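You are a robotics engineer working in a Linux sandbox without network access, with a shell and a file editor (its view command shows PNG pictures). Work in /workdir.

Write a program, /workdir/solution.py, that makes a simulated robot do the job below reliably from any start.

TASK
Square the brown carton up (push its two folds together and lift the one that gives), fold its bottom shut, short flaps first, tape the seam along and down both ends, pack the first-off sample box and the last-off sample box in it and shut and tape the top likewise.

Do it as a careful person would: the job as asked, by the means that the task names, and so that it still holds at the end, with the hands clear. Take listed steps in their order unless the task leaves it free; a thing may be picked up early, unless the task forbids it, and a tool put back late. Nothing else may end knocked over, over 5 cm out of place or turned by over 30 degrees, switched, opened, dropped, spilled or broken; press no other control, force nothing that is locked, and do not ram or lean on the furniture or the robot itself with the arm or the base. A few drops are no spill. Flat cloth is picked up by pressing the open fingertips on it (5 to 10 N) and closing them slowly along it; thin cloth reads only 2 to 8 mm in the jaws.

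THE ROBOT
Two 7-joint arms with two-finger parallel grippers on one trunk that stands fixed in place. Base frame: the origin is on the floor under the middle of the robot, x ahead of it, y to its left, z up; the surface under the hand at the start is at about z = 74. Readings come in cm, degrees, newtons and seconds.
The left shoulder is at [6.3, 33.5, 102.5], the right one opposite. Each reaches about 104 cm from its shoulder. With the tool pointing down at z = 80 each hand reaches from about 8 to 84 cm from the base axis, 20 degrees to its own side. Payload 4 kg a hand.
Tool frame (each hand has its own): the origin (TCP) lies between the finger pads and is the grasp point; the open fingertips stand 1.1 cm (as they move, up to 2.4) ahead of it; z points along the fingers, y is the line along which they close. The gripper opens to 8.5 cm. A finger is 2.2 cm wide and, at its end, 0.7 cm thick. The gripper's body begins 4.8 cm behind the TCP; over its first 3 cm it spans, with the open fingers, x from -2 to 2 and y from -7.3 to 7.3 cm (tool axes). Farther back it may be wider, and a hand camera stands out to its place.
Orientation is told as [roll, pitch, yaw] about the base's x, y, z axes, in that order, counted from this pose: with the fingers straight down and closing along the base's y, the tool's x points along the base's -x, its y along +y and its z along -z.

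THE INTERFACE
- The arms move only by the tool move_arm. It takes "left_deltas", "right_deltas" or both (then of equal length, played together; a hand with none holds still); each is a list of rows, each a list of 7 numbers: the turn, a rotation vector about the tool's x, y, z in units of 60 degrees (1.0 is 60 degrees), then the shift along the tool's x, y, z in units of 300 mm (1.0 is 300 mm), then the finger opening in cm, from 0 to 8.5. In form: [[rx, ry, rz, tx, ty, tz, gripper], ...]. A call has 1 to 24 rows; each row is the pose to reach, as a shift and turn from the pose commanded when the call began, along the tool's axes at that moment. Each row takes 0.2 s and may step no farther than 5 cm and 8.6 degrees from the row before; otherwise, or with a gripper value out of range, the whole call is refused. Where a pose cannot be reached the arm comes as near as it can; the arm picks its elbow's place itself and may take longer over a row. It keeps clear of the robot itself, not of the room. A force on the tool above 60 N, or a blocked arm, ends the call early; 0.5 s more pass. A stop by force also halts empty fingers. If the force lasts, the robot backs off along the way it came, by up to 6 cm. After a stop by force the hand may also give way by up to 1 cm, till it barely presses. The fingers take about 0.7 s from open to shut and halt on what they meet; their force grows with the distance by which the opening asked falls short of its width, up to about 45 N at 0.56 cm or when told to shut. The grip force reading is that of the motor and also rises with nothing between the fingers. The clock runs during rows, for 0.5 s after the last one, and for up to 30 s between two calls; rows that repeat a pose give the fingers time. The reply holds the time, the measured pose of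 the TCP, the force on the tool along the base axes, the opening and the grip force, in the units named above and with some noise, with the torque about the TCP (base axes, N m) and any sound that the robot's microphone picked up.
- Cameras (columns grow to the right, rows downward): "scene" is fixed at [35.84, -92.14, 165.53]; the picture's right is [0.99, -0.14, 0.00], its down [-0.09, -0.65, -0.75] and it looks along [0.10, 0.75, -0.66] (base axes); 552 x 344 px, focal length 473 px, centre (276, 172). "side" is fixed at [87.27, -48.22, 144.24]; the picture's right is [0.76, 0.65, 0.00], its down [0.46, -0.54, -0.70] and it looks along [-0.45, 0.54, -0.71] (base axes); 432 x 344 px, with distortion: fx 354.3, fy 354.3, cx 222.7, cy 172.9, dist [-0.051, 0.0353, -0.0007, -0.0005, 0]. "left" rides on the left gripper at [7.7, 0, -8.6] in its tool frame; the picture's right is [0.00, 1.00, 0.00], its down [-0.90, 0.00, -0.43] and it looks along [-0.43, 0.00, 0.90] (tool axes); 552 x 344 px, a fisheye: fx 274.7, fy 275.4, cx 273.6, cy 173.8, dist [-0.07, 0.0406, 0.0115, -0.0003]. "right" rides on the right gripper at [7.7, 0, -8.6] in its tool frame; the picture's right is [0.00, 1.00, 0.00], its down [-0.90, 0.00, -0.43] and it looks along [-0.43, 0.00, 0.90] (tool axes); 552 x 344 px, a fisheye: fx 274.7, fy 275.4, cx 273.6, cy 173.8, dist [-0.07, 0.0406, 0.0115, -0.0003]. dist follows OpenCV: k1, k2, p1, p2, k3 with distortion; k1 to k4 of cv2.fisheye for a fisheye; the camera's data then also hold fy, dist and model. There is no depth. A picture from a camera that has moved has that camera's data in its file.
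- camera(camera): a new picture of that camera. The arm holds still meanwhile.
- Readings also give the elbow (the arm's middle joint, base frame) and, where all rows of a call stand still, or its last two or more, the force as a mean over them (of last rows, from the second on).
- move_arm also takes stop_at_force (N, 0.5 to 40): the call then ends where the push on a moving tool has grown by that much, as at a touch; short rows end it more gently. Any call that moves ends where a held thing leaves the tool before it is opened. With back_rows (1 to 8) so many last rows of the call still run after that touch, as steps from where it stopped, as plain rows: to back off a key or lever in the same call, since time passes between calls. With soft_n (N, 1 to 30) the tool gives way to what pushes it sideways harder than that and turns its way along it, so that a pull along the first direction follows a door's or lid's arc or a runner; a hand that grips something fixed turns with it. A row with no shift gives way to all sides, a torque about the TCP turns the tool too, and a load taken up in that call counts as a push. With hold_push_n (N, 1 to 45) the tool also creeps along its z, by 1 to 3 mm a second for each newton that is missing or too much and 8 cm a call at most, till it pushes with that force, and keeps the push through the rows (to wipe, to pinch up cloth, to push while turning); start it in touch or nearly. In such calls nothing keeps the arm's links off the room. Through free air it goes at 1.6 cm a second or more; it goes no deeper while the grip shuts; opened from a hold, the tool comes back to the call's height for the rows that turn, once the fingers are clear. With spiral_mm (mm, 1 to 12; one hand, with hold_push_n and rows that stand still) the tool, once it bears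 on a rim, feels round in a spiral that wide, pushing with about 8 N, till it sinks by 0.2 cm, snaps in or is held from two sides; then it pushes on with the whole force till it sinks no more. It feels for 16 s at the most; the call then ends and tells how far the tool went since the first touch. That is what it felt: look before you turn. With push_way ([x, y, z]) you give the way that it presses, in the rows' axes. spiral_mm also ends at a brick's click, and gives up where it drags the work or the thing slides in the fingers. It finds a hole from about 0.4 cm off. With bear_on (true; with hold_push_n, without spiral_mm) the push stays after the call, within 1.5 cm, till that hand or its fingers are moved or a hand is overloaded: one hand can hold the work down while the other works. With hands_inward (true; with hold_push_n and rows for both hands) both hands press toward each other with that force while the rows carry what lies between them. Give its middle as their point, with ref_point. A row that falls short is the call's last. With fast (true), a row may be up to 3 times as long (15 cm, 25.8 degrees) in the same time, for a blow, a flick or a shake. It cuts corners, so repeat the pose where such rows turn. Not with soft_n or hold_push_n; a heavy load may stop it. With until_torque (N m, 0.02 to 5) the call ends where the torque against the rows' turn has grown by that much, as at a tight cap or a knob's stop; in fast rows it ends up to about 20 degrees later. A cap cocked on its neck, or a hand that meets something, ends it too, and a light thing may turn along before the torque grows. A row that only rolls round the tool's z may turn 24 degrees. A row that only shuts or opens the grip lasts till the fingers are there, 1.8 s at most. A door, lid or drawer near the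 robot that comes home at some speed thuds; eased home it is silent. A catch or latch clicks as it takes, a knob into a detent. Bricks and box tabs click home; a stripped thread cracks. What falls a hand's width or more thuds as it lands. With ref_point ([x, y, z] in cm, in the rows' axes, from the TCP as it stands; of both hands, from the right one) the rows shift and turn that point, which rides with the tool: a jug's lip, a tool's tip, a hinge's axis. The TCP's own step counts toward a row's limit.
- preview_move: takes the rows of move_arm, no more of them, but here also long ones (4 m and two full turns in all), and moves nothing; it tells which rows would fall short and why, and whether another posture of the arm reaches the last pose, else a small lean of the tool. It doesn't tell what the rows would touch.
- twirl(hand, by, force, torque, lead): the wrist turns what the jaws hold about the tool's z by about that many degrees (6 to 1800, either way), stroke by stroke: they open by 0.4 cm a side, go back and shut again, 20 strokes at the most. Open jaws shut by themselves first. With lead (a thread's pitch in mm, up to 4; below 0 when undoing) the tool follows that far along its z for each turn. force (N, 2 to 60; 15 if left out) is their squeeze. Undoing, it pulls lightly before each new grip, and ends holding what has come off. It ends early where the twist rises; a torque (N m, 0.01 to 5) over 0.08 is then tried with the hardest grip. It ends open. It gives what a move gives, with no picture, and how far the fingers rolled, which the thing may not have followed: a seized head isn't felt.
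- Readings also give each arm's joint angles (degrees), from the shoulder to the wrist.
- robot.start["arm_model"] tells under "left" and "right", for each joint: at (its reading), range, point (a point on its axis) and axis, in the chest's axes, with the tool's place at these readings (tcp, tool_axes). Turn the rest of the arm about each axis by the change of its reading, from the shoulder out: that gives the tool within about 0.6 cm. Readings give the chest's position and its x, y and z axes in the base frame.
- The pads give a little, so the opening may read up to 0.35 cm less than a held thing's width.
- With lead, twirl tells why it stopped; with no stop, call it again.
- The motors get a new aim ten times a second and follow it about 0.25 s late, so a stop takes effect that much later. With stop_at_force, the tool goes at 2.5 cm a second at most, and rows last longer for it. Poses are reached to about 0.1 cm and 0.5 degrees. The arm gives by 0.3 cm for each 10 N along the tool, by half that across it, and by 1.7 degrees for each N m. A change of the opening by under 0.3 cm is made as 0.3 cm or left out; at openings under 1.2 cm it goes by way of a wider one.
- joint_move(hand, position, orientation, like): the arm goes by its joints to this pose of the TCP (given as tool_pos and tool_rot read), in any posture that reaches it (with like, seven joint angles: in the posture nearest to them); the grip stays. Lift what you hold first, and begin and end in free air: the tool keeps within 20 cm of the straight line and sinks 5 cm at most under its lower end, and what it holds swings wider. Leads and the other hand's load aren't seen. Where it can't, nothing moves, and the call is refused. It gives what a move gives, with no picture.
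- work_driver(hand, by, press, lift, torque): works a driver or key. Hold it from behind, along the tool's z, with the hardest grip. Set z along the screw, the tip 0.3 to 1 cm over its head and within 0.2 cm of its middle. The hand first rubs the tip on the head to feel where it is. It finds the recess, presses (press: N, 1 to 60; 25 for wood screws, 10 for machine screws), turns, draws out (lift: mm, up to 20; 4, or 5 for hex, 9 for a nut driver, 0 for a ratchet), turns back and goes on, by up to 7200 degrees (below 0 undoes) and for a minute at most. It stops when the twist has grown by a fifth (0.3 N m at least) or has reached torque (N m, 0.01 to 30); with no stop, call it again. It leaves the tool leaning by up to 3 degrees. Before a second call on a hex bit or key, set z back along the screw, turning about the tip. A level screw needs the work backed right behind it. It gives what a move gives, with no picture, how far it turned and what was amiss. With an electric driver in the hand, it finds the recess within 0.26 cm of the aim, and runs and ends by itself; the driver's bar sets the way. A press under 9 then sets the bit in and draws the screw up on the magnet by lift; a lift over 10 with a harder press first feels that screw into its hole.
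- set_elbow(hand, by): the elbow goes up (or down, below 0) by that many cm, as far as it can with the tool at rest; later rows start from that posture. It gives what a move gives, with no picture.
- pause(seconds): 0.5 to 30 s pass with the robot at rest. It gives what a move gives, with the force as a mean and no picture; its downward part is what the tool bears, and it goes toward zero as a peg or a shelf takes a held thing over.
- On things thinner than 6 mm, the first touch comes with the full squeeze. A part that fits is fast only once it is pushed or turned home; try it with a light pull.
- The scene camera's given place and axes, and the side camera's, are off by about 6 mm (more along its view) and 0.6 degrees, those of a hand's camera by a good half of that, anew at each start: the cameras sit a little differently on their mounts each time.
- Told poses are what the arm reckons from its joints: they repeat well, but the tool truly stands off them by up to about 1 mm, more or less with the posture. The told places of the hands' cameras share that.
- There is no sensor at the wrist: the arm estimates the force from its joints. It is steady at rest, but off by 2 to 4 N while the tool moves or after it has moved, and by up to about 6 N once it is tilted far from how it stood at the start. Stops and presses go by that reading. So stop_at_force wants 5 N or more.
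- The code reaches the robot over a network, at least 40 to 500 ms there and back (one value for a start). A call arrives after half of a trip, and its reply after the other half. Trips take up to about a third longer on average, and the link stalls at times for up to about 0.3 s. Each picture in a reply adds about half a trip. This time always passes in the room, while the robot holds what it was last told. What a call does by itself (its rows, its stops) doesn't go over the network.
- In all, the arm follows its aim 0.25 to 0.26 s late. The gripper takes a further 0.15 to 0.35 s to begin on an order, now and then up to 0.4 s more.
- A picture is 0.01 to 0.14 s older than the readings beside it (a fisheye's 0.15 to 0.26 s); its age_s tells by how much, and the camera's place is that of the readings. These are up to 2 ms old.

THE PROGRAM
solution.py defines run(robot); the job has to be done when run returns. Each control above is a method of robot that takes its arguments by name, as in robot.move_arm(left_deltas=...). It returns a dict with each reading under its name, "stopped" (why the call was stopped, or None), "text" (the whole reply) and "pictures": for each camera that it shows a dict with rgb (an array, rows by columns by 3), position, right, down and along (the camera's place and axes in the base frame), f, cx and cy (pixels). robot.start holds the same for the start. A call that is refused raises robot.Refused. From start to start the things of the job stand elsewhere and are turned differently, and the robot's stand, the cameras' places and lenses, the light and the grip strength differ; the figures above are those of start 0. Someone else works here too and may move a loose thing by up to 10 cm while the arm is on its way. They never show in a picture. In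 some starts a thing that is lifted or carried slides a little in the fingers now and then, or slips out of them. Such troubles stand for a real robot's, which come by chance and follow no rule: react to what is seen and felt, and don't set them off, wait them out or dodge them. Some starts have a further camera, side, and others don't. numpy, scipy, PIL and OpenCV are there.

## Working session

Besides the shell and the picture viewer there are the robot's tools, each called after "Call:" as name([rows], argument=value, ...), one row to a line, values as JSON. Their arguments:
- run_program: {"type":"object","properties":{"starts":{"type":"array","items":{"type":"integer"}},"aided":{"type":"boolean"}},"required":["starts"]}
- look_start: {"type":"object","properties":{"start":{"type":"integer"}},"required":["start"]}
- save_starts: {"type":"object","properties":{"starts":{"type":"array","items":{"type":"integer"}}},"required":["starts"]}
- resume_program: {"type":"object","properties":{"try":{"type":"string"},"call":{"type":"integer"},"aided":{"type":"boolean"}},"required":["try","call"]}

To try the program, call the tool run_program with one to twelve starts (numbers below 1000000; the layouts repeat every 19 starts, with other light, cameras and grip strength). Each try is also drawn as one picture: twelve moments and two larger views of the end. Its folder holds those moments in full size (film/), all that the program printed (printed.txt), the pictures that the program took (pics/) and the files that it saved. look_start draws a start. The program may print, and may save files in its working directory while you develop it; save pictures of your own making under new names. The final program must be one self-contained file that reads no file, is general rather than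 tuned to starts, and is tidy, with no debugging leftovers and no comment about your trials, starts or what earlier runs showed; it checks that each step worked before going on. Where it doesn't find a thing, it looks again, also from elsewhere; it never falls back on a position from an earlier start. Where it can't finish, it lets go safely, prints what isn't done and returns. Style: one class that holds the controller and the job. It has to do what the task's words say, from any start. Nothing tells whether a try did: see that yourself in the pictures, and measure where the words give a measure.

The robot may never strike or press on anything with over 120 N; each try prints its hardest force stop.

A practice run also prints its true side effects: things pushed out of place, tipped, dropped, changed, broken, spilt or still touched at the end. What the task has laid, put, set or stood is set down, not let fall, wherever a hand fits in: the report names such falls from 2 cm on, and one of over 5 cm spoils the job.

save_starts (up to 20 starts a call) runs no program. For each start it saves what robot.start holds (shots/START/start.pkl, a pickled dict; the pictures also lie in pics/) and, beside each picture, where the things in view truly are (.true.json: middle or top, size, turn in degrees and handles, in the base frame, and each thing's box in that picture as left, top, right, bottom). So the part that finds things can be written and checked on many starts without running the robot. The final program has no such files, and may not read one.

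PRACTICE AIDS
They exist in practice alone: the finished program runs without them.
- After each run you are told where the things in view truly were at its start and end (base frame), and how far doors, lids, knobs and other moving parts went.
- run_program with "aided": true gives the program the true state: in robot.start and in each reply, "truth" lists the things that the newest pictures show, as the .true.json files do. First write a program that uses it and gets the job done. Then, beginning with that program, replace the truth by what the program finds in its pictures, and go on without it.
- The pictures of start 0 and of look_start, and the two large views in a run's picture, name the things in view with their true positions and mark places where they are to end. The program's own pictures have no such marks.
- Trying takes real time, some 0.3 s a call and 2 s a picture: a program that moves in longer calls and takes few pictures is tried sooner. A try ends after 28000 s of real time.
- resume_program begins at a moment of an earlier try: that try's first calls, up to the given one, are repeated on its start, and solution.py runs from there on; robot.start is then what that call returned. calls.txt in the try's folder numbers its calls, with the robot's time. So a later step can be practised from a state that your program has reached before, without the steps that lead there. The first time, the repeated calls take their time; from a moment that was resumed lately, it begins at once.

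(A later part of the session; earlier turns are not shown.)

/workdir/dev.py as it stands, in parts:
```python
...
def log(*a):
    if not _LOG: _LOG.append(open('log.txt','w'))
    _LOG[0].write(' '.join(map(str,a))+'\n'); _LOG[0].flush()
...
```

Call:
run_program(starts=[0,1,5,10,12,16,18,7], aided=true)

```text
start 0: the program ran to its end; ended at 125 s after 74 calls; force stops 0; side effects: none; picture: runs/031_start0/film.png
truly, at the start (base frame, cm): brown carton middle [49.0, -4.4, 74.2], turned -98.0 degrees; first-off sample box middle [48.6, 20.9, 77.4], turned -154.0 degrees; brown carton inside top [44.6, -3.8, 81.3], turned -98.0 degrees; last-off sample box middle [38.9, 23.1, 77.4], turned 178.0 degrees; brown carton back wall middle [47.0, -18.3, 75.1], turned to 178.0 degrees (shut 90.0, open 0.0); brown carton back top flap middle [55.6, -19.5, 75.1], turned to 0.0 degrees (shut 90.0, open 0.0); brown carton right wall middle [46.6, -21.3, 74.4], turned to 2.0 degrees (shut 90.0, open 0.0); brown carton back bottom flap middle [38.5, -17.1, 75.1], turned to 0.0 degrees (shut 90.0, open 0.0); red tape gun middle [49.1, -38.5, 76.9], turned 24.0 degrees; brown carton front top flap middle [57.6, -5.6, 74.2], turned to 0.0 degrees (shut 90.0, open 0.0); brown carton left wall middle [49.4, -1.4, 74.8], turned to 2.0 degrees (shut 90.0, open 0.0); brown carton left top flap middle [57.6, -2.6, 74.8], turned to 0.0 degrees (shut 90.0, open 0.0); brown carton front bottom flap middle [40.5, -3.2, 74.2], turned to 0.0 degrees (shut 90.0, open 0.0); brown carton left bottom flap middle [41.3, -0.3, 74.8], turned to 0.0 degrees (shut 90.0, open 0.0); leaflet middle [78.2, 6.0, 87.3], turned -78.0 degrees
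truly, at the end (base frame, cm): first-off sample box middle [51.1, 28.4, 77.4], turned 180.0 degrees; brown carton inside top [26.8, 21.7, 81.3], turned -79.0 degrees; last-off sample box middle [36.9, 35.6, 77.4], turned -171.0 degrees; brown carton back top flap middle [42.4, 10.6, 75.0], turned to 0.4 degrees (shut 90.0, open 0.0); brown carton right top flap middle [42.7, 7.6, 74.4], turned to -0.0 degrees (shut 90.0, open 0.0); brown carton back wall middle [34.0, 8.9, 75.1], turned to 178.0 degrees (shut 90.0, open 0.0); brown carton right wall middle [34.6, 5.9, 74.4], turned to 2.0 degrees (shut 90.0, open 0.0); brown carton front top flap middle [39.7, 24.3, 74.2], turned to 0.1 degrees (shut 90.0, open 0.0); brown carton back bottom flap middle [25.5, 7.2, 75.1], turned to 0.0 degrees (shut 90.0, open 0.0); brown carton left top flap middle [38.7, 27.2, 74.8], turned to 0.4 degrees (shut 90.0, open 0.0); brown carton left wall middle [30.6, 25.5, 74.8], turned to 2.0 degrees (shut 90.0, open 0.0); red tape gun middle [49.1, -38.5, 76.9], turned 24.0 degrees; brown carton front bottom flap middle [22.7, 20.9, 74.2], turned to 0.0 degrees (shut 90.0, open 0.0); brown carton left bottom flap middle [22.5, 23.9, 74.8], turned to 0.0 degrees (shut 90.0, open 0.0); leaflet middle [78.2, 6.0, 87.3], turned -78.0 degrees
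truly, parts that move: brown carton back wall turns from 90 (shut) to 0 (open) degrees: 178 at the start, 178 to 178 on the way, 178 at the end; brown carton back top flap turns from 90 (shut) to 0 (open) degrees: 0 at the start, 0 to 0.5 on the way, 0.4 at the end; brown carton right wall turns from 90 (shut) to 0 (open) degrees: 2 at the start, 2 to 2 on the way, 2 at the end; brown carton back bottom flap turns from 90 (shut) to 0 (open) degrees: 0 at the start, 0 to 0 on the way, 0 at the end; brown carton front top flap turns from 90 (shut) to 0 (open) degrees: 0 at the start, 0 to 0.1 on the way, 0.1 at the end; brown carton left wall turns from 90 (shut) to 0 (open) degrees: 2 at the start, 2 to 2 on the way, 2 at the end; brown carton left top flap turns from 90 (shut) to 0 (open) degrees: 0 at the start, 0 to 0.4 on the way, 0.4 at the end; brown carton front bottom flap turns from 90 (shut) to 0 (open) degrees: 0 at the start, 0 to 0 on the way, 0 at the end

start 1: the program ran to its end; ended at 125 s after 68 calls; force stops 0; side effects: none; picture: runs/031_start1/film.png
truly, at the start (base frame, cm): brown carton middle [46.4, 3.7, 74.2], turned -125.0 degrees; first-off sample box middle [27.6, -16.5, 77.4], turned 121.0 degrees; brown carton inside top [42.7, 6.2, 81.3], turned -125.0 degrees; last-off sample box middle [38.4, 20.7, 77.4], turned 56.0 degrees; brown carton back top flap middle [45.6, -12.7, 75.1], turned to 0.0 degrees (shut 90.0, open 0.0); brown carton right top flap middle [43.5, -15.0, 74.4], turned to -0.0 degrees (shut 90.0, open 0.0); brown carton back wall middle [38.5, -7.8, 75.1], turned to 178.0 degrees (shut 90.0, open 0.0); brown carton front top flap middle [53.5, -1.2, 74.2], turned to 0.0 degrees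 (shut 90.0, open 0.0); brown carton right wall middle [36.7, -10.3, 74.4], turned to 2.0 degrees (shut 90.0, open 0.0); brown carton left top flap middle [54.9, 1.5, 74.8], turned to 0.0 degrees (shut 90.0, open 0.0); leaflet middle [78.0, -7.1, 87.3], turned -91.0 degrees; brown carton left wall middle [48.1, 6.2, 74.8], turned to 2.0 degrees (shut 90.0, open 0.0); brown carton back bottom flap middle [31.4, -2.9, 75.1], turned to 0.0 degrees (shut 90.0, open 0.0); brown carton left bottom flap middle [41.3, 10.9, 74.8], turned to 0.0 degrees (shut 90.0, open 0.0); brown carton front bottom flap middle [39.3, 8.6, 74.2], turned to 0.0 degrees (shut 90.0, open 0.0); red tape gun middle [41.4, -50.5, 76.9], turned 16.0 degrees
truly, at the end (base frame, cm): brown carton middle [44.7, 6.5, 74.2], turned -90.0 degrees; first-off sample box middle [29.9, 12.9, 76.2], turned 165.0 degrees; brown carton inside top [40.3, 6.6, 81.3], turned -90.0 degrees; last-off sample box middle [40.1, 28.4, 77.4], turned 1.0 degrees; brown carton back wall middle [44.7, -7.4, 75.1], turned to 178.0 degrees (shut 90.0, open 0.0); brown carton back bottom flap middle [36.0, -7.4, 75.0], turned to 0.2 degrees (shut 90.0, open 0.0); brown carton right wall middle [44.6, -10.5, 74.4], turned to 2.0 degrees (shut 90.0, open 0.0); brown carton right bottom flap middle [36.4, -10.4, 74.4], turned to 0.1 degrees (shut 90.0, open 0.0); brown carton left wall middle [44.8, 9.6, 74.8], turned to 2.0 degrees (shut 90.0, open 0.0); brown carton left top flap middle [53.0, 9.5, 74.8], turned to 0.1 degrees (shut 90.0, open 0.0); brown carton back top flap middle [53.3, -7.5, 75.1], turned to 0.0 degrees (shut 90.0, open 0.0); brown carton right top flap middle [52.9, -10.5, 74.4], turned to 0.4 degrees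 (shut 90.0, open 0.0); brown carton left bottom flap middle [36.5, 9.6, 74.8], turned to 0.4 degrees (shut 90.0, open 0.0); brown carton front top flap middle [53.4, 6.5, 74.2], turned to 0.2 degrees (shut 90.0, open 0.0); brown carton front bottom flap middle [36.1, 6.6, 74.2], turned to -0.0 degrees (shut 90.0, open 0.0); leaflet middle [78.0, -7.1, 87.3], turned -91.0 degrees
truly, parts that move: brown carton back top flap turns from 90 (shut) to 0 (open) degrees: 0 at the start, 0 to 0 on the way, 0 at the end; brown carton right top flap turns from 90 (shut) to 0 (open) degrees: -0 at the start, -0 to 0.4 on the way, 0.4 at the end; brown carton back wall turns from 90 (shut) to 0 (open) degrees: 178 at the start, 178 to 178 on the way, 178 at the end; brown carton front top flap turns from 90 (shut) to 0 (open) degrees: 0 at the start, 0 to 0.2 on the way, 0.2 at the end; brown carton right wall turns from 90 (shut) to 0 (open) degrees: 2 at the start, 2 to 2 on the way, 2 at the end; brown carton left top flap turns from 90 (shut) to 0 (open) degrees: 0 at the start, 0 to 0.1 on the way, 0.1 at the end; brown carton left wall turns from 90 (shut) to 0 (open) degrees: 2 at the start, 2 to 2 on the way, 2 at the end; brown carton back bottom flap turns from 90 (shut) to 0 (open) degrees: 0 at the start, 0 to 2 on the way, 0.2 at the end

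start 5: the program ran to its end; ended at 109 s after 54 calls; force stops 0; side effects: none; picture: runs/031_start5/film.png
truly, at the start (base frame, cm): brown carton middle [38.8, 1.1, 74.2], turned -84.0 degrees; first-off sample box middle [28.3, 19.4, 77.4], turned -178.0 degrees; brown carton inside top [34.4, 0.6, 81.3], turned -84.0 degrees; last-off sample box middle [54.0, 26.7, 77.4], turned -103.0 degrees; brown carton back top flap middle [48.9, -11.9, 75.1], turned to 0.0 degrees (shut 90.0, open 0.0); brown carton back wall middle [40.3, -12.8, 75.1], turned to 178.0 degrees (shut 90.0, open 0.0); brown carton right wall middle [40.6, -15.8, 74.4], turned to 2.0 degrees (shut 90.0, open 0.0); brown carton back bottom flap middle [31.7, -13.7, 75.1], turned to 0.0 degrees (shut 90.0, open 0.0); red tape gun middle [44.3, -30.2, 76.9], turned 27.0 degrees; brown carton right bottom flap middle [32.4, -16.7, 74.4], turned to -0.0 degrees (shut 90.0, open 0.0); brown carton front top flap middle [47.4, 2.0, 74.2], turned to 0.0 degrees (shut 90.0, open 0.0); brown carton left top flap middle [46.7, 5.0, 74.8], turned to 0.0 degrees (shut 90.0, open 0.0); brown carton left wall middle [38.5, 4.1, 74.8], turned to 2.0 degrees (shut 90.0, open 0.0); brown carton front bottom flap middle [30.2, 0.2, 74.2], turned to 0.0 degrees (shut 90.0, open 0.0); brown carton left bottom flap middle [30.3, 3.2, 74.8], turned to 0.0 degrees (shut 90.0, open 0.0); leaflet middle [75.8, -1.1, 87.3], turned -91.0 degrees
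truly, at the end (base frame, cm): first-off sample box middle [40.1, 29.2, 77.4], turned -179.0 degrees; brown carton inside top [39.7, 5.4, 81.3], turned -91.0 degrees; last-off sample box middle [54.0, 26.7, 77.4], turned -103.0 degrees; brown carton back wall middle [44.0, -6.8, 81.5], turned to 150.1 degrees (shut 90.0, open 0.0); brown carton back bottom flap middle [35.4, -6.7, 81.5], turned to 0.0 degrees (shut 90.0, open 0.0); brown carton back top flap middle [52.6, -6.9, 81.5], turned to 0.0 degrees (shut 90.0, open 0.0); brown carton right wall middle [44.0, -10.9, 77.7], turned to 29.9 degrees (shut 90.0, open 0.0); brown carton right bottom flap middle [35.7, -10.7, 77.7], turned to -0.0 degrees (shut 90.0, open 0.0); brown carton left wall middle [44.2, 9.3, 78.0], turned to 29.9 degrees (shut 90.0, open 0.0); brown carton left top flap middle [52.5, 9.2, 78.0], turned to 0.0 degrees (shut 90.0, open 0.0); brown carton right top flap middle [52.2, -11.0, 77.7], turned to -0.0 degrees (shut 90.0, open 0.0); brown carton left bottom flap middle [36.0, 9.4, 78.0], turned to 0.0 degrees (shut 90.0, open 0.0); brown carton front top flap middle [52.8, 5.2, 74.2], turned to 0.0 degrees (shut 90.0, open 0.0); red tape gun middle [42.7, -29.7, 76.9], turned 30.0 degrees; brown carton front bottom flap middle [35.5, 5.4, 74.2], turned to 0.2 degrees (shut 90.0, open 0.0); leaflet middle [75.8, -1.1, 87.3], turned -91.0 degrees
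truly, parts that move: brown carton back top flap turns from 90 (shut) to 0 (open) degrees: 0 at the start, 0 to 0 on the way, 0 at the end; brown carton back wall turns from 90 (shut) to 0 (open) degrees: 178 at the start, 84 to 178 on the way, 150.1 at the end; brown carton right wall turns from 90 (shut) to 0 (open) degrees: 2 at the start, 2 to 96 on the way, 29.9 at the end; brown carton back bottom flap turns from 90 (shut) to 0 (open) degrees: 0 at the start, 0 to 0 on the way, 0 at the end; brown carton right bottom flap turns from 90 (shut) to 0 (open) degrees: -0 at the start, -0 to -0 on the way, -0 at the end; brown carton front top flap turns from 90 (shut) to 0 (open) degrees: 0 at the start, 0 to 0 on the way, 0 at the end; brown carton left top flap turns from 90 (shut) to 0 (open) degrees: 0 at the start, 0 to 0 on the way, 0 at the end; brown carton left wall turns from 90 (shut) to 0 (open) degrees: 2 at the start, 2 to 96 on the way, 29.9 at the end

start 10: the program ran to its end; ended at 301 s after 132 calls; force stops 0; side effects: sample carton back bottom is still touched; sample carton front bottom is still touched; sample last was dropped, not set down; last-off sample box was let fall 9 cm into its place; picture: runs/031_start10/film.png
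truly, at the start (base frame, cm): brown carton middle [39.4, -13.1, 74.2], turned -80.0 degrees; first-off sample box middle [49.5, 3.8, 77.4], turned -112.0 degrees; brown carton inside top [35.0, -13.9, 81.3], turned -80.0 degrees; last-off sample box middle [36.1, 14.5, 77.4], turned -124.0 degrees; brown carton right top flap middle [50.5, -28.4, 74.4], turned to -0.0 degrees (shut 90.0, open 0.0); brown carton back top flap middle [50.3, -25.4, 75.1], turned to 0.0 degrees (shut 90.0, open 0.0); brown carton right wall middle [42.4, -29.9, 74.4], turned to 2.0 degrees (shut 90.0, open 0.0); red tape gun middle [59.1, -52.9, 76.9], turned 6.0 degrees; brown carton back wall middle [41.8, -26.9, 75.1], turned to 178.0 degrees (shut 90.0, open 0.0); brown carton right bottom flap middle [34.3, -31.3, 74.4], turned to -0.0 degrees (shut 90.0, open 0.0); brown carton back bottom flap middle [33.3, -28.4, 75.1], turned to 0.0 degrees (shut 90.0, open 0.0); leaflet middle [73.5, -13.6, 87.3], turned -79.0 degrees; brown carton front top flap middle [47.9, -11.6, 74.2], turned to 0.0 degrees (shut 90.0, open 0.0); brown carton left top flap middle [46.9, -8.7, 74.8], turned to 0.0 degrees (shut 90.0, open 0.0); brown carton left wall middle [38.8, -10.2, 74.8], turned to 2.0 degrees (shut 90.0, open 0.0); brown carton front bottom flap middle [30.9, -14.7, 74.2], turned to 0.0 degrees (shut 90.0, open 0.0)
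truly, at the end (base frame, cm): brown carton middle [39.6, 6.2, 86.1], turned -150.0 degrees; first-off sample box middle [51.0, 28.5, 77.4], turned -180.0 degrees; brown carton inside top [43.2, 0.0, 90.6], turned -150.0 degrees; last-off sample box middle [31.6, 19.2, 75.8], turned -143.0 degrees; brown carton right bottom flap middle [37.5, -3.4, 90.9], turned to 89.5 degrees (shut 90.0, open 0.0); brown carton back bottom flap middle [45.0, -3.2, 91.4], turned to 87.6 degrees (shut 90.0, open 0.0); brown carton front bottom flap middle [41.4, 3.1, 91.3], turned to 87.9 degrees (shut 90.0, open 0.0); brown carton right wall middle [34.4, -5.2, 86.1], turned to 89.8 degrees (shut 90.0, open 0.0); brown carton left bottom flap middle [48.9, 3.3, 90.9], turned to 89.5 degrees (shut 90.0, open 0.0); brown carton back wall middle [46.8, -6.2, 86.1], turned to 90.2 degrees (shut 90.0, open 0.0); brown carton left wall middle [52.0, 5.1, 86.1], turned to 89.8 degrees (shut 90.0, open 0.0); brown carton right top flap middle [34.4, -5.2, 77.9], turned to -0.0 degrees (shut 90.0, open 0.0); brown carton front top flap middle [39.6, 6.1, 77.5], turned to 1.0 degrees (shut 90.0, open 0.0); brown carton back top flap middle [46.8, -6.2, 77.5], turned to 0.9 degrees (shut 90.0, open 0.0); brown carton left top flap middle [52.0, 5.1, 77.9], turned to 0.0 degrees (shut 90.0, open 0.0); red tape gun middle [59.6, -57.9, 76.9], turned -15.0 degrees
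truly, parts that move: brown carton right top flap turns from 90 (shut) to 0 (open) degrees: -0 at the start, -0 to -0 on the way, -0 at the end; brown carton back top flap turns from 90 (shut) to 0 (open) degrees: 0 at the start, 0 to 1.3 on the way, 0.9 at the end; brown carton right wall turns from 90 (shut) to 0 (open) degrees: 2 at the start, 2 to 135 on the way, 89.8 at the end; brown carton back wall turns from 90 (shut) to 0 (open) degrees: 178 at the start, 45 to 178 on the way, 90.2 at the end; brown carton right bottom flap turns from 90 (shut) to 0 (open) degrees: -0 at the start, -0 to 113.4 on the way, 89.5 at the end; brown carton back bottom flap turns from 90 (shut) to 0 (open) degrees: 0 at the start, -3.4 to 90.3 on the way, 87.6 at the end; brown carton front top flap turns from 90 (shut) to 0 (open) degrees: 0 at the start, 0 to 1.6 on the way, 1 at the end; brown carton left top flap turns from 90 (shut) to 0 (open) degrees: 0 at the start, 0 to 0 on the way, 0 at the end

start 12: the program ran to its end; ended at 717 s after 347 calls; force stops 1, the hardest at 60 N; side effects: sample last was dropped, not set down; picture: runs/031_start12/film.png
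truly, at the start (base frame, cm): brown carton middle [39.8, -17.6, 74.2], turned -76.0 degrees; first-off sample box middle [59.1, 4.6, 77.4], turned -118.0 degrees; brown carton inside top [35.4, -18.7, 81.3], turned -76.0 degrees; last-off sample box middle [44.7, 11.2, 77.4], turned -127.0 degrees; leaflet middle [68.3, -25.1, 87.3], turned -77.0 degrees; brown carton back top flap middle [51.6, -29.1, 75.1], turned to 0.0 degrees (shut 90.0, open 0.0); brown carton back wall middle [43.2, -31.2, 75.1], turned to 178.0 degrees (shut 90.0, open 0.0); brown carton right top flap middle [51.9, -32.1, 74.4], turned to -0.0 degrees (shut 90.0, open 0.0); brown carton right wall middle [43.9, -34.1, 74.4], turned to 2.0 degrees (shut 90.0, open 0.0); brown carton back bottom flap middle [34.8, -33.3, 75.1], turned to 0.0 degrees (shut 90.0, open 0.0); brown carton front top flap middle [48.1, -15.5, 74.2], turned to 0.0 degrees (shut 90.0, open 0.0); brown carton left top flap middle [47.0, -12.7, 74.8], turned to 0.0 degrees (shut 90.0, open 0.0); brown carton left wall middle [39.0, -14.7, 74.8], turned to 2.0 degrees (shut 90.0, open 0.0); brown carton right bottom flap middle [35.9, -36.1, 74.4], turned to -0.0 degrees (shut 90.0, open 0.0); brown carton front bottom flap middle [31.4, -19.7, 74.2], turned to 0.0 degrees (shut 90.0, open 0.0); brown carton left bottom flap middle [31.0, -16.7, 74.8], turned to 0.0 degrees (shut 90.0, open 0.0)
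truly, at the end (base frame, cm): brown carton middle [38.3, -5.1, 79.2], turned -162.0 degrees; first-off sample box middle [40.7, 3.4, 78.1], turned 12.0 degrees; brown carton inside top [36.2, 1.8, 74.8], turned -162.0 degrees; last-off sample box middle [33.7, 1.1, 78.1], turned -162.0 degrees; brown carton front top flap middle [37.5, -2.4, 86.6], turned to 50.7 degrees (shut 90.0, open 0.0); brown carton back top flap middle [34.8, 5.9, 86.5], turned to 52.1 degrees (shut 90.0, open 0.0); brown carton left top flap middle [42.4, 3.8, 84.1], turned to 86.9 degrees (shut 90.0, open 0.0); brown carton right top flap middle [29.8, -0.2, 84.1], turned to 87.1 degrees (shut 90.0, open 0.0); brown carton back wall middle [33.9, 8.6, 79.2], turned to 90.3 degrees (shut 90.0, open 0.0); brown carton left wall middle [45.8, 4.9, 79.2], turned to 89.7 degrees (shut 90.0, open 0.0); brown carton right wall middle [26.4, -1.3, 79.2], turned to 89.7 degrees (shut 90.0, open 0.0); brown carton left bottom flap middle [42.4, 3.8, 74.5], turned to 89.7 degrees (shut 90.0, open 0.0); brown carton front bottom flap middle [37.3, -1.7, 74.2], turned to 90.0 degrees (shut 90.0, open 0.0); brown carton back bottom flap middle [35.0, 5.2, 74.2], turned to 90.0 degrees (shut 90.0, open 0.0); brown carton right bottom flap middle [29.8, -0.2, 74.5], turned to 89.7 degrees (shut 90.0, open 0.0); leaflet middle [68.3, -25.1, 87.3], turned -77.0 degrees
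truly, parts that move: brown carton back top flap turns from 90 (shut) to 0 (open) degrees: 0 at the start, -0.2 to 90.3 on the way, 52.1 at the end; brown carton back wall turns from 90 (shut) to 0 (open) degrees: 178 at the start, 49.4 to 178 on the way, 90.3 at the end; brown carton right top flap turns from 90 (shut) to 0 (open) degrees: -0 at the start, -0 to 105.4 on the way, 87.1 at the end; brown carton right wall turns from 90 (shut) to 0 (open) degrees: 2 at the start, 2 to 130.6 on the way, 89.7 at the end; brown carton back bottom flap turns from 90 (shut) to 0 (open) degrees: 0 at the start, 0 to 90.3 on the way, 90 at the end; brown carton front top flap turns from 90 (shut) to 0 (open) degrees: 0 at the start, -0.8 to 90.3 on the way, 50.7 at the end; brown carton left top flap turns from 90 (shut) to 0 (open) degrees: 0 at the start, 0 to 105.2 on the way, 86.9 at the end; brown carton left wall turns from 90 (shut) to 0 (open) degrees: 2 at the start, 2 to 130.6 on the way, 89.7 at the end

start 16: the program ran to its end; ended at 775 s after 327 calls; force stops 0; side effects: none; picture: runs/031_start16/film.png
truly, at the start (base frame, cm): brown carton middle [52.4, -9.5, 74.2], turned -82.0 degrees; first-off sample box middle [51.1, 8.9, 77.4], turned -48.0 degrees; brown carton inside top [48.0, -10.2, 81.3], turned -82.0 degrees; last-off sample box middle [33.7, 4.4, 77.4], turned 169.0 degrees; brown carton back bottom flap middle [45.8, -24.6, 75.1], turned to 0.0 degrees (shut 90.0, open 0.0); brown carton back wall middle [54.4, -23.4, 75.1], turned to 178.0 degrees (shut 90.0, open 0.0); brown carton back top flap middle [62.9, -22.2, 75.1], turned to 0.0 degrees (shut 90.0, open 0.0); brown carton front bottom flap middle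 [43.9, -10.7, 74.2], turned to 0.0 degrees (shut 90.0, open 0.0); red tape gun middle [43.7, -42.8, 76.9], turned 9.0 degrees; brown carton left bottom flap middle [43.8, -7.7, 74.8], turned to 0.0 degrees (shut 90.0, open 0.0); brown carton left wall middle [52.0, -6.6, 74.8], turned to 2.0 degrees (shut 90.0, open 0.0); brown carton front top flap middle [60.9, -8.3, 74.2], turned to 0.0 degrees (shut 90.0, open 0.0); brown carton left top flap middle [60.1, -5.4, 74.8], turned to 0.0 degrees (shut 90.0, open 0.0); leaflet middle [77.7, -7.1, 87.3], turned -85.0 degrees
truly, at the end (base frame, cm): brown carton middle [46.7, -6.2, 79.2], turned -150.0 degrees; first-off sample box middle [46.8, 2.3, 78.1], turned 30.0 degrees; brown carton inside top [43.1, 0.1, 74.8], turned -150.0 degrees; last-off sample box middle [39.7, -1.9, 78.1], turned -150.0 degrees; brown carton right top flap middle [37.3, -3.3, 83.9], turned to 90.0 degrees (shut 90.0, open 0.0); brown carton front top flap middle [44.9, -3.1, 84.3], turned to 90.3 degrees (shut 90.0, open 0.0); brown carton back top flap middle [41.2, 3.2, 84.3], turned to 90.3 degrees (shut 90.0, open 0.0); brown carton left top flap middle [48.8, 3.4, 83.9], turned to 90.0 degrees (shut 90.0, open 0.0); brown carton back wall middle [39.4, 6.3, 79.2], turned to 90.3 degrees (shut 90.0, open 0.0); brown carton right wall middle [34.2, -5.0, 79.2], turned to 89.7 degrees (shut 90.0, open 0.0); brown carton left wall middle [51.9, 5.2, 79.2], turned to 89.7 degrees (shut 90.0, open 0.0); brown carton left bottom flap middle [48.8, 3.4, 74.5], turned to 89.7 degrees (shut 90.0, open 0.0); brown carton front bottom flap middle [44.9, -3.1, 74.2], turned to 90.0 degrees (shut 90.0, open 0.0); brown carton back bottom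 flap middle [41.2, 3.2, 74.2], turned to 90.0 degrees (shut 90.0, open 0.0); red tape gun middle [44.1, -42.9, 76.9], turned 9.0 degrees; leaflet middle [77.7, -7.1, 87.3], turned -85.0 degrees
truly, parts that move: brown carton back bottom flap turns from 90 (shut) to 0 (open) degrees: 0 at the start, 0 to 90.3 on the way, 90 at the end; brown carton back wall turns from 90 (shut) to 0 (open) degrees: 178 at the start, 50.1 to 178 on the way, 90.3 at the end; brown carton back top flap turns from 90 (shut) to 0 (open) degrees: 0 at the start, -0.3 to 90.3 on the way, 90.3 at the end; brown carton front bottom flap turns from 90 (shut) to 0 (open) degrees: 0 at the start, 0 to 90.3 on the way, 90 at the end; brown carton left bottom flap turns from 90 (shut) to 0 (open) degrees: 0 at the start, 0 to 113 on the way, 89.7 at the end; brown carton left wall turns from 90 (shut) to 0 (open) degrees: 2 at the start, 2 to 129.9 on the way, 89.7 at the end; brown carton front top flap turns from 90 (shut) to 0 (open) degrees: 0 at the start, 0 to 90.3 on the way, 90.3 at the end; brown carton left top flap turns from 90 (shut) to 0 (open) degrees: 0 at the start, 0 to 104.8 on the way, 90 at the end

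start 18: the program ran to its end; ended at 15 s after 10 calls; force stops 0; side effects: none; picture: runs/031_start18/film.png
truly, at the start (base frame, cm): brown carton middle [46.2, -22.8, 74.2], turned -111.0 degrees; first-off sample box middle [45.6, -2.3, 77.4], turned 12.0 degrees; brown carton inside top [42.1, -21.2, 81.3], turned -111.0 degrees; last-off sample box middle [55.7, 0.7, 77.4], turned -97.0 degrees; brown carton back wall middle [41.2, -35.9, 75.1], turned to 178.0 degrees (shut 90.0, open 0.0); brown carton back top flap middle [49.3, -39.0, 75.1], turned to 0.0 degrees (shut 90.0, open 0.0); brown carton right wall middle [40.1, -38.7, 74.4], turned to 2.0 degrees (shut 90.0, open 0.0); brown carton right top flap middle [47.8, -41.7, 74.4], turned to -0.0 degrees (shut 90.0, open 0.0); brown carton back bottom flap middle [33.2, -32.8, 75.1], turned to 0.0 degrees (shut 90.0, open 0.0); brown carton right bottom flap middle [32.4, -35.8, 74.4], turned to -0.0 degrees (shut 90.0, open 0.0); brown carton front top flap middle [54.3, -25.9, 74.2], turned to 0.0 degrees (shut 90.0, open 0.0); brown carton left wall middle [47.3, -20.0, 74.8], turned to 2.0 degrees (shut 90.0, open 0.0); brown carton left top flap middle [55.0, -23.0, 74.8], turned to 0.0 degrees (shut 90.0, open 0.0); brown carton front bottom flap middle [38.2, -19.7, 74.2], turned to 0.0 degrees (shut 90.0, open 0.0); red tape gun middle [53.8, -58.5, 76.9], turned 2.0 degrees; brown carton left bottom flap middle [39.6, -17.1, 74.8], turned to 0.0 degrees (shut 90.0, open 0.0)
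truly, at the end (base frame, cm): brown carton middle [46.2, -22.8, 74.2], turned -111.0 degrees; first-off sample box middle [45.6, -2.3, 77.4], turned 12.0 degrees; brown carton inside top [42.1, -21.2, 81.3], turned -111.0 degrees; last-off sample box middle [55.7, 0.7, 77.4], turned -97.0 degrees; red tape gun middle [53.8, -58.5, 76.9], turned 2.0 degrees; brown carton right top flap middle [47.8, -41.7, 74.4], turned to -0.0 degrees (shut 90.0, open 0.0); brown carton back top flap middle [49.3, -39.0, 75.1], turned to 0.0 degrees (shut 90.0, open 0.0); brown carton right wall middle [40.1, -38.7, 74.4], turned to 2.0 degrees (shut 90.0, open 0.0); brown carton back wall middle [41.2, -35.9, 75.1], turned to 178.0 degrees (shut 90.0, open 0.0); brown carton left bottom flap middle [39.6, -17.1, 74.8], turned to 0.0 degrees (shut 90.0, open 0.0); brown carton right bottom flap middle [32.4, -35.8, 74.4], turned to -0.0 degrees (shut 90.0, open 0.0); brown carton back bottom flap middle [33.2, -32.8, 75.1], turned to 0.0 degrees (shut 90.0, open 0.0); brown carton left wall middle [47.3, -20.0, 74.8], turned to 2.0 degrees (shut 90.0, open 0.0); brown carton front bottom flap middle [38.2, -19.7, 74.2], turned to 0.0 degrees (shut 90.0, open 0.0)
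truly, parts that move: brown carton back wall turns from 90 (shut) to 0 (open) degrees: 178 at the start, 178 to 178 on the way, 178 at the end; brown carton back top flap turns from 90 (shut) to 0 (open) degrees: 0 at the start, 0 to 0 on the way, 0 at the end; brown carton right wall turns from 90 (shut) to 0 (open) degrees: 2 at the start, 2 to 2 on the way, 2 at the end; brown carton right top flap turns from 90 (shut) to 0 (open) degrees: -0 at the start, -0 to -0 on the way, -0 at the end; brown carton back bottom flap turns from 90 (shut) to 0 (open) degrees: 0 at the start, 0 to 0 on the way, 0 at the end; brown carton right bottom flap turns from 90 (shut) to 0 (open) degrees: -0 at the start, -0 to -0 on the way, -0 at the end; brown carton front top flap turns from 90 (shut) to 0 (open) degrees: 0 at the start, 0 to 0 on the way, 0 at the end; brown carton left wall turns from 90 (shut) to 0 (open) degrees: 2 at the start, 2 to 2 on the way, 2 at the end

start 7: the program ran to its end; ended at 700 s after 334 calls; force stops 0; side effects: none; picture: runs/031_start7/film.png
truly, at the start (base frame, cm): brown carton middle [44.9, -10.5, 74.2], turned -111.0 degrees; first-off sample box middle [49.4, 7.5, 77.4], turned -138.0 degrees; brown carton inside top [40.7, -8.9, 81.3], turned -111.0 degrees; last-off sample box middle [35.8, 7.7, 77.4], turned 58.0 degrees; brown carton back top flap middle [47.9, -26.7, 75.1], turned to 0.0 degrees (shut 90.0, open 0.0); brown carton back wall middle [39.9, -23.6, 75.1], turned to 178.0 degrees (shut 90.0, open 0.0); brown carton front top flap middle [52.9, -13.6, 74.2], turned to 0.0 degrees (shut 90.0, open 0.0); brown carton left top flap middle [53.7, -10.7, 74.8], turned to 0.0 degrees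 (shut 90.0, open 0.0); brown carton back bottom flap middle [31.8, -20.5, 75.1], turned to 0.0 degrees (shut 90.0, open 0.0); brown carton left bottom flap middle [38.3, -4.8, 74.8], turned to 0.0 degrees (shut 90.0, open 0.0); brown carton left wall middle [46.0, -7.7, 74.8], turned to 2.0 degrees (shut 90.0, open 0.0); red tape gun middle [47.2, -47.9, 76.9], turned 4.0 degrees; brown carton front bottom flap middle [36.8, -7.4, 74.2], turned to 0.0 degrees (shut 90.0, open 0.0); leaflet middle [77.4, -10.8, 87.3], turned -94.0 degrees
truly, at the end (base frame, cm): brown carton middle [46.7, -6.2, 79.2], turned -150.0 degrees; first-off sample box middle [46.6, 2.1, 78.1], turned 30.0 degrees; brown carton inside top [43.1, 0.0, 74.8], turned -150.0 degrees; last-off sample box middle [39.4, -2.1, 78.1], turned 30.0 degrees; brown carton right top flap middle [37.4, -3.3, 83.9], turned to 90.0 degrees (shut 90.0, open 0.0); brown carton front top flap middle [44.9, -3.1, 84.3], turned to 90.3 degrees (shut 90.0, open 0.0); brown carton left top flap middle [48.8, 3.3, 83.9], turned to 90.0 degrees (shut 90.0, open 0.0); brown carton back top flap middle [41.3, 3.1, 84.3], turned to 90.3 degrees (shut 90.0, open 0.0); brown carton back wall middle [39.5, 6.2, 79.2], turned to 90.2 degrees (shut 90.0, open 0.0); brown carton right wall middle [34.3, -5.1, 79.2], turned to 89.8 degrees (shut 90.0, open 0.0); brown carton left wall middle [51.9, 5.1, 79.2], turned to 89.8 degrees (shut 90.0, open 0.0); brown carton left bottom flap middle [48.8, 3.3, 74.5], turned to 89.7 degrees (shut 90.0, open 0.0); brown carton front bottom flap middle [44.9, -3.1, 74.2], turned to 90.0 degrees (shut 90.0, open 0.0); brown carton back bottom flap middle [41.3, 3.1, 74.2], turned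 to 90.0 degrees (shut 90.0, open 0.0); leaflet middle [77.4, -10.8, 87.3], turned -94.0 degrees
truly, parts that move: brown carton back top flap turns from 90 (shut) to 0 (open) degrees: 0 at the start, 0 to 90.3 on the way, 90.3 at the end; brown carton back wall turns from 90 (shut) to 0 (open) degrees: 178 at the start, 49.9 to 178 on the way, 90.2 at the end; brown carton front top flap turns from 90 (shut) to 0 (open) degrees: 0 at the start, 0 to 90.3 on the way, 90.3 at the end; brown carton left top flap turns from 90 (shut) to 0 (open) degrees: 0 at the start, 0 to 104.8 on the way, 90 at the end; brown carton back bottom flap turns from 90 (shut) to 0 (open) degrees: 0 at the start, 0 to 90.3 on the way, 90 at the end; brown carton left bottom flap turns from 90 (shut) to 0 (open) degrees: 0 at the start, 0 to 112.1 on the way, 89.7 at the end; brown carton left wall turns from 90 (shut) to 0 (open) degrees: 2 at the start, 2 to 130.1 on the way, 89.8 at the end; brown carton front bottom flap turns from 90 (shut) to 0 (open) degrees: 0 at the start, -0.2 to 90.3 on the way, 90 at the end
```

```bash
cd /workdir; cat > sm.sh <<'E'
#!/bin/bash
# summary of a batch: sm.sh 031
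for d in runs/$1_*; do echo "--- ${d#runs/}"; grep -E '@@|>>|!q|#roller|Error|^ *(raise|assert)|not done|^== end|\?\?' $d/log.txt | grep -v 'heard: rip[, rip]*$' | grep -v 'heard: snap$' | sed -e 's/; the commanded pose is now the measured one//; s/(1 is at the shoulder)//; s/, approached as far as the arm can//; s/rip[, ]*/r/g; s/^ *//' | cut -c1-${2:-150}; done
E
chmod +x sm.sh; ./sm.sh 031
```

```text
--- 031_start0
>> 45 place_flat:408 stopped in row 3 (left hand): the held thing left the tool
>> 55 place_flat:408 stopped in row 10 (left hand): the held thing left the tool
@@ 65 last-off sample box [40.0, 28.4, 77.4] 180.0 -> [38.5, 31.6, 77.4] -173.0 0
@@ 74 last-off sample box [38.5, 31.6, 77.4] -173.0 -> [36.9, 35.6, 77.4] -171.0 0
raise RuntimeError('the flat carton does not slide to the work spot')
RuntimeError: the flat carton does not slide to the work spot
--- 031_start1
>> 32 park_boxes:364 stopped in row 6 (left hand): the held thing left the tool
>> 46 place_flat:408 stopped in row 16 (left hand): the held thing left the tool
>> 57 square:449 stopped in row 17 (right hand): the arm was blocked
@@ 58 first-off sample box [34.8, 3.8, 79.8] -177.0 -> [29.9, 12.9, 76.2] 165.0 90
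assert abs(o[2]-TABLE-MIDDLE[s.stance])<1.2
AssertionError
--- 031_start10
@@ 18 last-off sample box [36.2, 14.4, 77.4] -124.0 -> [32.2, 17.7, 75.8] -134.0 90
>> 18 park_boxes:363 stopped in row 3 (left hand): the held thing left the tool
@@ 45 last-off sample box [32.2, 17.7, 75.8] -134.0 -> [32.1, 18.1, 75.8] -134.0 90
>> 45 place_flat:408 stopped in row 19 (left hand): the held thing left the tool
>> 55 square:448 stopped in row 5 (left hand): the held thing left the tool
>> 61 square:458 stopped in row 7 (right hand): the held thing left the tool
@@ 62 last-off sample box [32.0, 18.7, 75.8] -138.0 -> [31.7, 19.0, 75.8] -141.0 90
!q 71 tumble:492 right -27,60,-38,115,-61,32,175
>> 130 take_gun:645 stopped in row 6 (right hand): the held thing left the tool
assert np.linalg.norm(R.T@(t['centre']-p)-[4.2,-1.7,.8])<2.5
AssertionError
--- 031_start12
>> 45 place_flat:408 stopped in row 19 (left hand): the held thing left the tool
>> 56 square:449 stopped in row 11 (left hand): the held thing left the tool
@@ 57 last-off sample box [45.1, 28.8, 77.4] 176.0 -> [45.2, 29.2, 77.4] 172.0 0
>> 61 square:457 stopped in row 3 (right hand): the held thing left the tool
>> 75 tumble:495 stopped in row 7 (left hand): the held thing left the tool
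#roller 18.22,-3.38,-0.80  rrrrrrrrrsnap
!q 195 tumble:494 right -60,99,-77,138,126,26,17
!q 196 tumble:495 right -65,93,-70,137,120,15,24
!q 199 view_carton:310 right 14,8,-14,99,175,-68,51
!q 203 stand_by:316 right 30,8,35,98,175,-75,96
!q 217 view_carton:310 right 47,7,22,100,170,-69,57
!q 221 stand_by:316 right 52,7,46,101,172,-73,-125
>> 222 stand_by:316 right hand out of reach: row 16 (row 16: joint 6, 7 at its end ; short by 0.4 cm and 9.0 degrees)
!q 222 stand_by:316 right 50,62,128,100,128,-118,-176
>> 231 pack:379 left hand out of reach: row 13 (row 13: the arm would meet the other arm; short by 1.2 cm and 4.0 degrees)
>> 232 pack:380 left hand out of reach: row 1 (row 1: the arm would meet the other arm; short by 1.5 cm and 0.0 degrees)
>> 233 pack:381 left hand out of reach: row 2 (row 2: the arm would meet the other arm; short by 0.7 cm and 0.0 degrees)
>> 234 pack:381 left hand out of reach: row 1 (row 1: the arm would meet the other arm; short by 4.8 cm and 1.0 degrees)
>> 235 pack:381 left hand out of reach: row 1 (row 1: the arm would meet the other arm; short by 4.7 cm and 1.0 degrees)
>> 236 pack:382 heard: thud
>> 237 pack:383 left hand out of reach: row 1 (row 1: the arm would meet the other arm; short by 1.2 cm and 4.0 degrees)
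!q 238 view_carton:310 right 84,17,86,102,157,-77,-39
!q 239 view_carton:310 right 75,8,56,101,165,-70,63
!q 243 fold_short_f:554 right 41,16,33,114,144,-54,102
!q 244 fold_short_f:555 right 45,29,25,115,130,-41,106
!q 246 fold_short_f:557 right 43,24,28,116,136,-46,104
!q 247 view_carton:309 right 46,18,31,110,145,-54,94
!q 248 view_carton:310 right 76,9,57,101,165,-70,63
!q 263 fold_long_fl:591 right -0,45,20,106,123,-100,-66
!q 265 view_carton:310 right 20,7,-3,101,168,-67,44
!q 266 view_carton:310 right 22,7,-6,99,174,-69,52
!q 270 swivel:515 right 29,16,17,113,151,-51,-84
!q 271 swivel:516 right 26,29,11,120,136,-34,-69
!q 272 swivel:517 right 27,30,11,120,136,-34,-70
!q 274 swivel:519 right 91,23,38,143,114,-6,-141
!q 275 swivel:520 right 142,20,102,133,153,-36,-173
!q 276 view_carton:309 right 146,22,108,131,152,-41,-170
!q 277 view_carton:310 right 113,12,95,109,161,-67,36
!q 278 view_carton:310 right 98,9,80,104,164,-71,67
!q 282 stand_by:316 right 58,15,74,99,165,-77,109
!q 286 take_gun:637 right 22,56,107,107,128,-94,-17
!q 295 take_gun:645 right 10,56,109,98,126,-101,-77
>> 297 tape:677 right hand out of reach: row 12 (row 12: joint 6, 7 at its end ; short by 1.0 cm and 3.0 degrees)
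!q 297 tape:677 right -18,38,18,80,150,-118,-175
>> 298 tape:678 right hand out of reach: row 1 (row 1: joint 6, 7 at its end ; short by 2.4 cm and 2.0 degrees)
!q 298 tape:678 right -17,38,18,81,150,-117,-176
>> 300 tape:682 right hand out of reach: row 5 (row 5: joint 6, 7 at its end ; short by 0.4 cm and 1.0 degrees)
!q 300 tape:682 right -14,39,22,82,147,-117,-175
>> 301 tape:682 right hand out of reach: row 1 (row 1: joint 6, 7 at its end ; short by 3.1 cm and 3.0 degrees)
!q 301 tape:682 right -12,39,24,83,146,-118,-175
>> 302 tape:682 right hand out of reach: row 1 (row 1: joint 6, 7 at its end ; short by 3.1 cm and 3.0 degrees)
!q 302 tape:682 right -10,40,25,84,144,-118,-175
>> 303 tape:682 right hand out of reach: row 1 (row 1: joint 6, 7 at its end ; short by 3.6 cm and 3.0 degrees)
!q 303 tape:682 right -8,40,27,85,143,-118,-175
>> 304 tape:682 right hand out of reach: row 1 (row 1: joint 6, 7 at its end ; short by 3.3 cm and 3.0 degrees)
!q 304 tape:682 right -7,40,27,85,142,-117,-176
>> 305 tape:682 right hand out of reach: row 1 (row 1: joint 6, 7 at its end ; short by 3.5 cm and 3.0 degrees)
!q 305 tape:682 right -4,41,30,86,140,-118,-175
!q 306 press:272 right -5,41,30,87,141,-117,-174
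!q 307 press:272 right -5,40,30,89,142,-117,-173
!q 308 press:272 right -5,40,30,89,142,-117,-173
>> 309 tape:684 right hand out of reach: row 2 (row 2: joint 6, 7 at its end ; short by 0.7 cm and 5.0 degrees)
!q 309 tape:684 right -7,41,27,89,142,-118,-175
!q 310 press:272 right -7,41,27,89,142,-117,-175
!q 311 press:272 right -7,41,27,89,142,-117,-175
!q 312 press:272 right -7,41,27,89,142,-117,-174
!q 313 press:272 right -7,41,27,89,142,-116,-174
!q 314 press:272 right -7,42,27,89,142,-116,-174
!q 315 press:272 right -7,42,27,90,142,-116,-174
!q 316 press:272 right -8,42,27,90,142,-116,-174
!q 317 press:272 right -8,42,27,90,142,-115,-174
>> 318 tape:686 right hand out of reach: row 2 (row 2: joint 6, 7 at its end ; short by 0.2 cm and 3.0 degrees)
!q 318 tape:686 right -9,44,26,89,142,-118,-175
>> 326 tape:688 right hand out of reach: row 1 (row 1: joint 6, 7 at its end ; short by 0.5 cm and 2.0 degrees)
!q 326 tape:688 right -9,44,26,90,142,-118,-175
>> 327 tape:688 right hand out of reach: row 1 (row 1: joint 6, 7 at its end ; short by 2.3 cm and 6.0 degrees)
!q 327 tape:688 right -9,44,26,90,142,-118,-175
>> 328 tape:688 the right upper arm leant on something, up to 17 N
!q 328 tape:688 right -43,69,14,101,168,-104,-135
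>> 329 tape:688 stopped in row 17 (right hand): the force on the tool passed its limit at 60 N (the readings are from after the stop)
!q 329 tape:688 right -49,74,6,100,168,-92,-120
!q 330 press:272 right -48,74,6,100,167,-92,-120
!q 331 press:272 right -48,74,5,100,166,-92,-121
!q 332 tape:692 right -47,73,6,101,166,-88,-120
!q 333 tape:693 right -42,73,10,99,166,-100,-133
>> 334 tape:694 the right upper arm leant on something, up to 12 N / stopped in row 9 (right hand): the arm was blocked
!q 334 tape:694 right -37,54,22,108,170,-104,-148
>> 336 tape:696 right hand out of reach: row 3 (row 3: joint 6, 7 at its end ; short by 0.8 cm and 1.0 degrees) / the right upper arm leant on somethi
!q 336 tape:696 right -52,52,-3,95,171,-118,-175
#roller 18.89,17.46,-25.21 
>> 337 put_gun_back:654 right hand out of reach: row 3 (row 3: joint 6, 7 at its end ; short by 2.8 cm and 2.0 degrees)
!q 337 put_gun_back:654 right -43,50,4,98,162,-118,-175
!q 338 put_gun_back:654 right -23,36,24,113,156,-35,-112
@@ 339 red tape gun [41.2, -57.0, 79.1] 5.0 -> [41.3, -57.1, 77.3] 5.0 6
!q 339 put_gun_back:655 right -24,38,22,114,155,-33,-111
@@ 340 red tape gun [41.3, -57.1, 77.3] 5.0 -> [41.5, -57.0, 76.9] 5.0 0
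!q 340 put_gun_back:656 right -24,38,22,114,154,-33,-111
!q 341 put_gun_back:657 right -17,22,31,104,167,-58,-122
!q 342 view_carton:309 right -16,21,32,102,168,-61,-123
!q 343 view_carton:310 right 7,2,-6,109,174,-67,13
!q 344 view_carton:310 right 15,5,-15,102,175,-68,52
== end call 347
--- 031_start16
>> 47 place_flat:408 stopped in row 19 (right hand): the held thing left the tool
@@ 58 last-off sample box [39.9, 28.5, 77.4] 180.0 -> [39.8, 29.1, 77.4] -174.0 0
>> 58 square:449 stopped in row 11 (left hand): the held thing left the tool
>> 63 square:457 stopped in row 3 (right hand): the held thing left the tool
>> 77 tumble:495 stopped in row 6 (left hand): the held thing left the tool
#roller 18.33,-3.47,-0.80  rrrrrrsnap
!q 200 view_carton:310 left 14,20,-10,83,175,-76,80
!q 201 view_carton:310 left 14,20,-10,83,175,-76,80
!q 206 take_box:333 left 22,26,24,96,168,-60,6
!q 209 take_box:338 left 25,35,29,102,159,-48,14
!q 210 take_box:339 left 23,40,26,105,155,-41,17
!q 211 take_box:340 left 23,40,26,105,155,-41,17
!q 212 take_box:341 left 23,40,26,105,155,-40,17
!q 213 pack:378 left 29,24,34,90,166,-71,8
!q 214 pack:379 left 70,32,53,85,155,-76,-104
!q 215 pack:380 left 64,45,44,100,142,-52,-94
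!q 216 pack:381 left 64,46,43,100,141,-50,-93
!q 217 pack:382 left 64,46,43,100,141,-50,-93
!q 218 pack:383 left 70,32,54,85,154,-76,-104
!q 219 view_carton:310 left 30,19,12,84,168,-77,87
!q 224 take_box:333 left 53,18,53,108,162,-63,-91
!q 225 take_box:333 left 65,29,81,116,148,-63,-149
!q 228 take_box:338 left 54,38,72,124,133,-53,-145
!q 229 take_box:339 left 48,44,63,127,122,-46,-137
!q 230 take_box:340 left 48,43,63,127,122,-46,-137
!q 231 take_box:341 left 48,43,63,127,122,-46,-137
!q 232 pack:378 left 70,34,100,110,146,-79,-152
!q 233 pack:379 left 62,25,39,89,164,-72,-14
!q 234 pack:379 left 61,34,30,72,163,-78,58
!q 235 pack:380 left 59,46,26,87,157,-52,64
!q 236 pack:381 left 59,46,25,88,157,-51,64
!q 237 pack:382 left 59,46,25,88,157,-51,64
!q 238 pack:383 left 61,34,30,73,164,-77,58
!q 239 view_carton:310 left 41,20,28,84,162,-79,92
!q 243 fold_short_f:554 left 33,20,26,108,146,-57,102
!q 244 fold_short_f:555 left 38,31,20,110,135,-42,103
!q 246 fold_short_f:557 left 36,26,23,110,139,-48,102
!q 247 view_carton:309 left 40,21,27,105,145,-56,95
!q 248 view_carton:310 left 41,20,29,84,162,-78,92
!q 252 fold_long_fl:578 left 72,43,73,82,136,-85,-97
!q 253 fold_long_fl:578 left 77,59,91,79,120,-96,-175
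!q 254 fold_long_fl:579 left 77,63,88,84,118,-91,-173
!q 259 fold_long_fl:584 left 66,72,97,70,105,-103,-173
!q 266 view_carton:310 left 66,34,67,84,143,-84,22
!q 267 view_carton:310 left 53,23,49,84,154,-81,99
!q 271 swivel:515 left 59,26,50,102,153,-62,90
!q 272 swivel:516 left 55,37,42,110,141,-47,99
!q 273 swivel:517 left 55,37,42,109,141,-47,98
!q 274 swivel:518 left 43,46,27,81,155,-61,140
!q 275 swivel:519 left 40,48,26,78,154,-62,141
!q 276 swivel:520 left 41,41,28,70,158,-76,137
!q 277 view_carton:309 left 41,40,28,69,159,-78,137
!q 278 view_carton:310 left 51,21,43,86,158,-80,96
!q 283 hold_seam:606 left 98,58,95,92,131,-81,-35
!q 284 hold_seam:607 left 98,65,89,98,122,-73,-32
!q 303 hold_side:617 left 98,62,91,96,126,-76,-34
#roller 18.41,-3.40,-0.80  rrrrrrrrsnap
!q 324 view_carton:310 left 69,43,94,86,130,-100,122
== end call 327
--- 031_start18
KeyError: 'leaflet'
--- 031_start5
>> 32 place_flat:408 stopped in row 11 (left hand): the held thing left the tool
@@ 39 red tape gun [44.3, -30.2, 76.9] 27.0 -> [42.5, -30.5, 77.2] 30.0 9
@@ 40 red tape gun [42.5, -30.5, 77.2] 30.0 -> [42.6, -29.1, 77.2] 31.0 9
@@ 43 red tape gun [42.5, -29.3, 77.2] 30.0 -> [42.7, -29.7, 76.9] 30.0 0
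@@ 43 first-off sample box [39.9, 28.5, 77.4] -180.0 -> [40.1, 29.0, 77.5] -180.0 2
assert abs(o[2]-TABLE-MIDDLE[s.stance])<1.2
AssertionError
--- 031_start7
@@ 14 last-off sample box [35.8, 7.7, 77.4] 58.0 -> [37.9, 8.6, 77.4] 57.0 0
@@ 15 last-off sample box [37.9, 8.6, 77.4] 57.0 -> [41.1, 9.9, 77.4] 58.0 0
>> 57 place_flat:408 stopped in row 19 (left hand): the held thing left the tool
@@ 68 last-off sample box [40.2, 28.4, 77.4] 0.0 -> [40.0, 29.1, 77.4] 7.0 0
>> 68 square:449 stopped in row 12 (left hand): the held thing left the tool
>> 73 square:457 stopped in row 3 (right hand): the held thing left the tool
>> 87 tumble:495 stopped in row 7 (left hand): the held thing left the tool
>> 164 tape:693 heard: snap, rsnap
#roller 18.33,-3.52,-0.80  rrrrrrsnap, rsnap
#roller 18.21,-3.44,-0.80  rrrrrrrrrsnap
== end call 334
```

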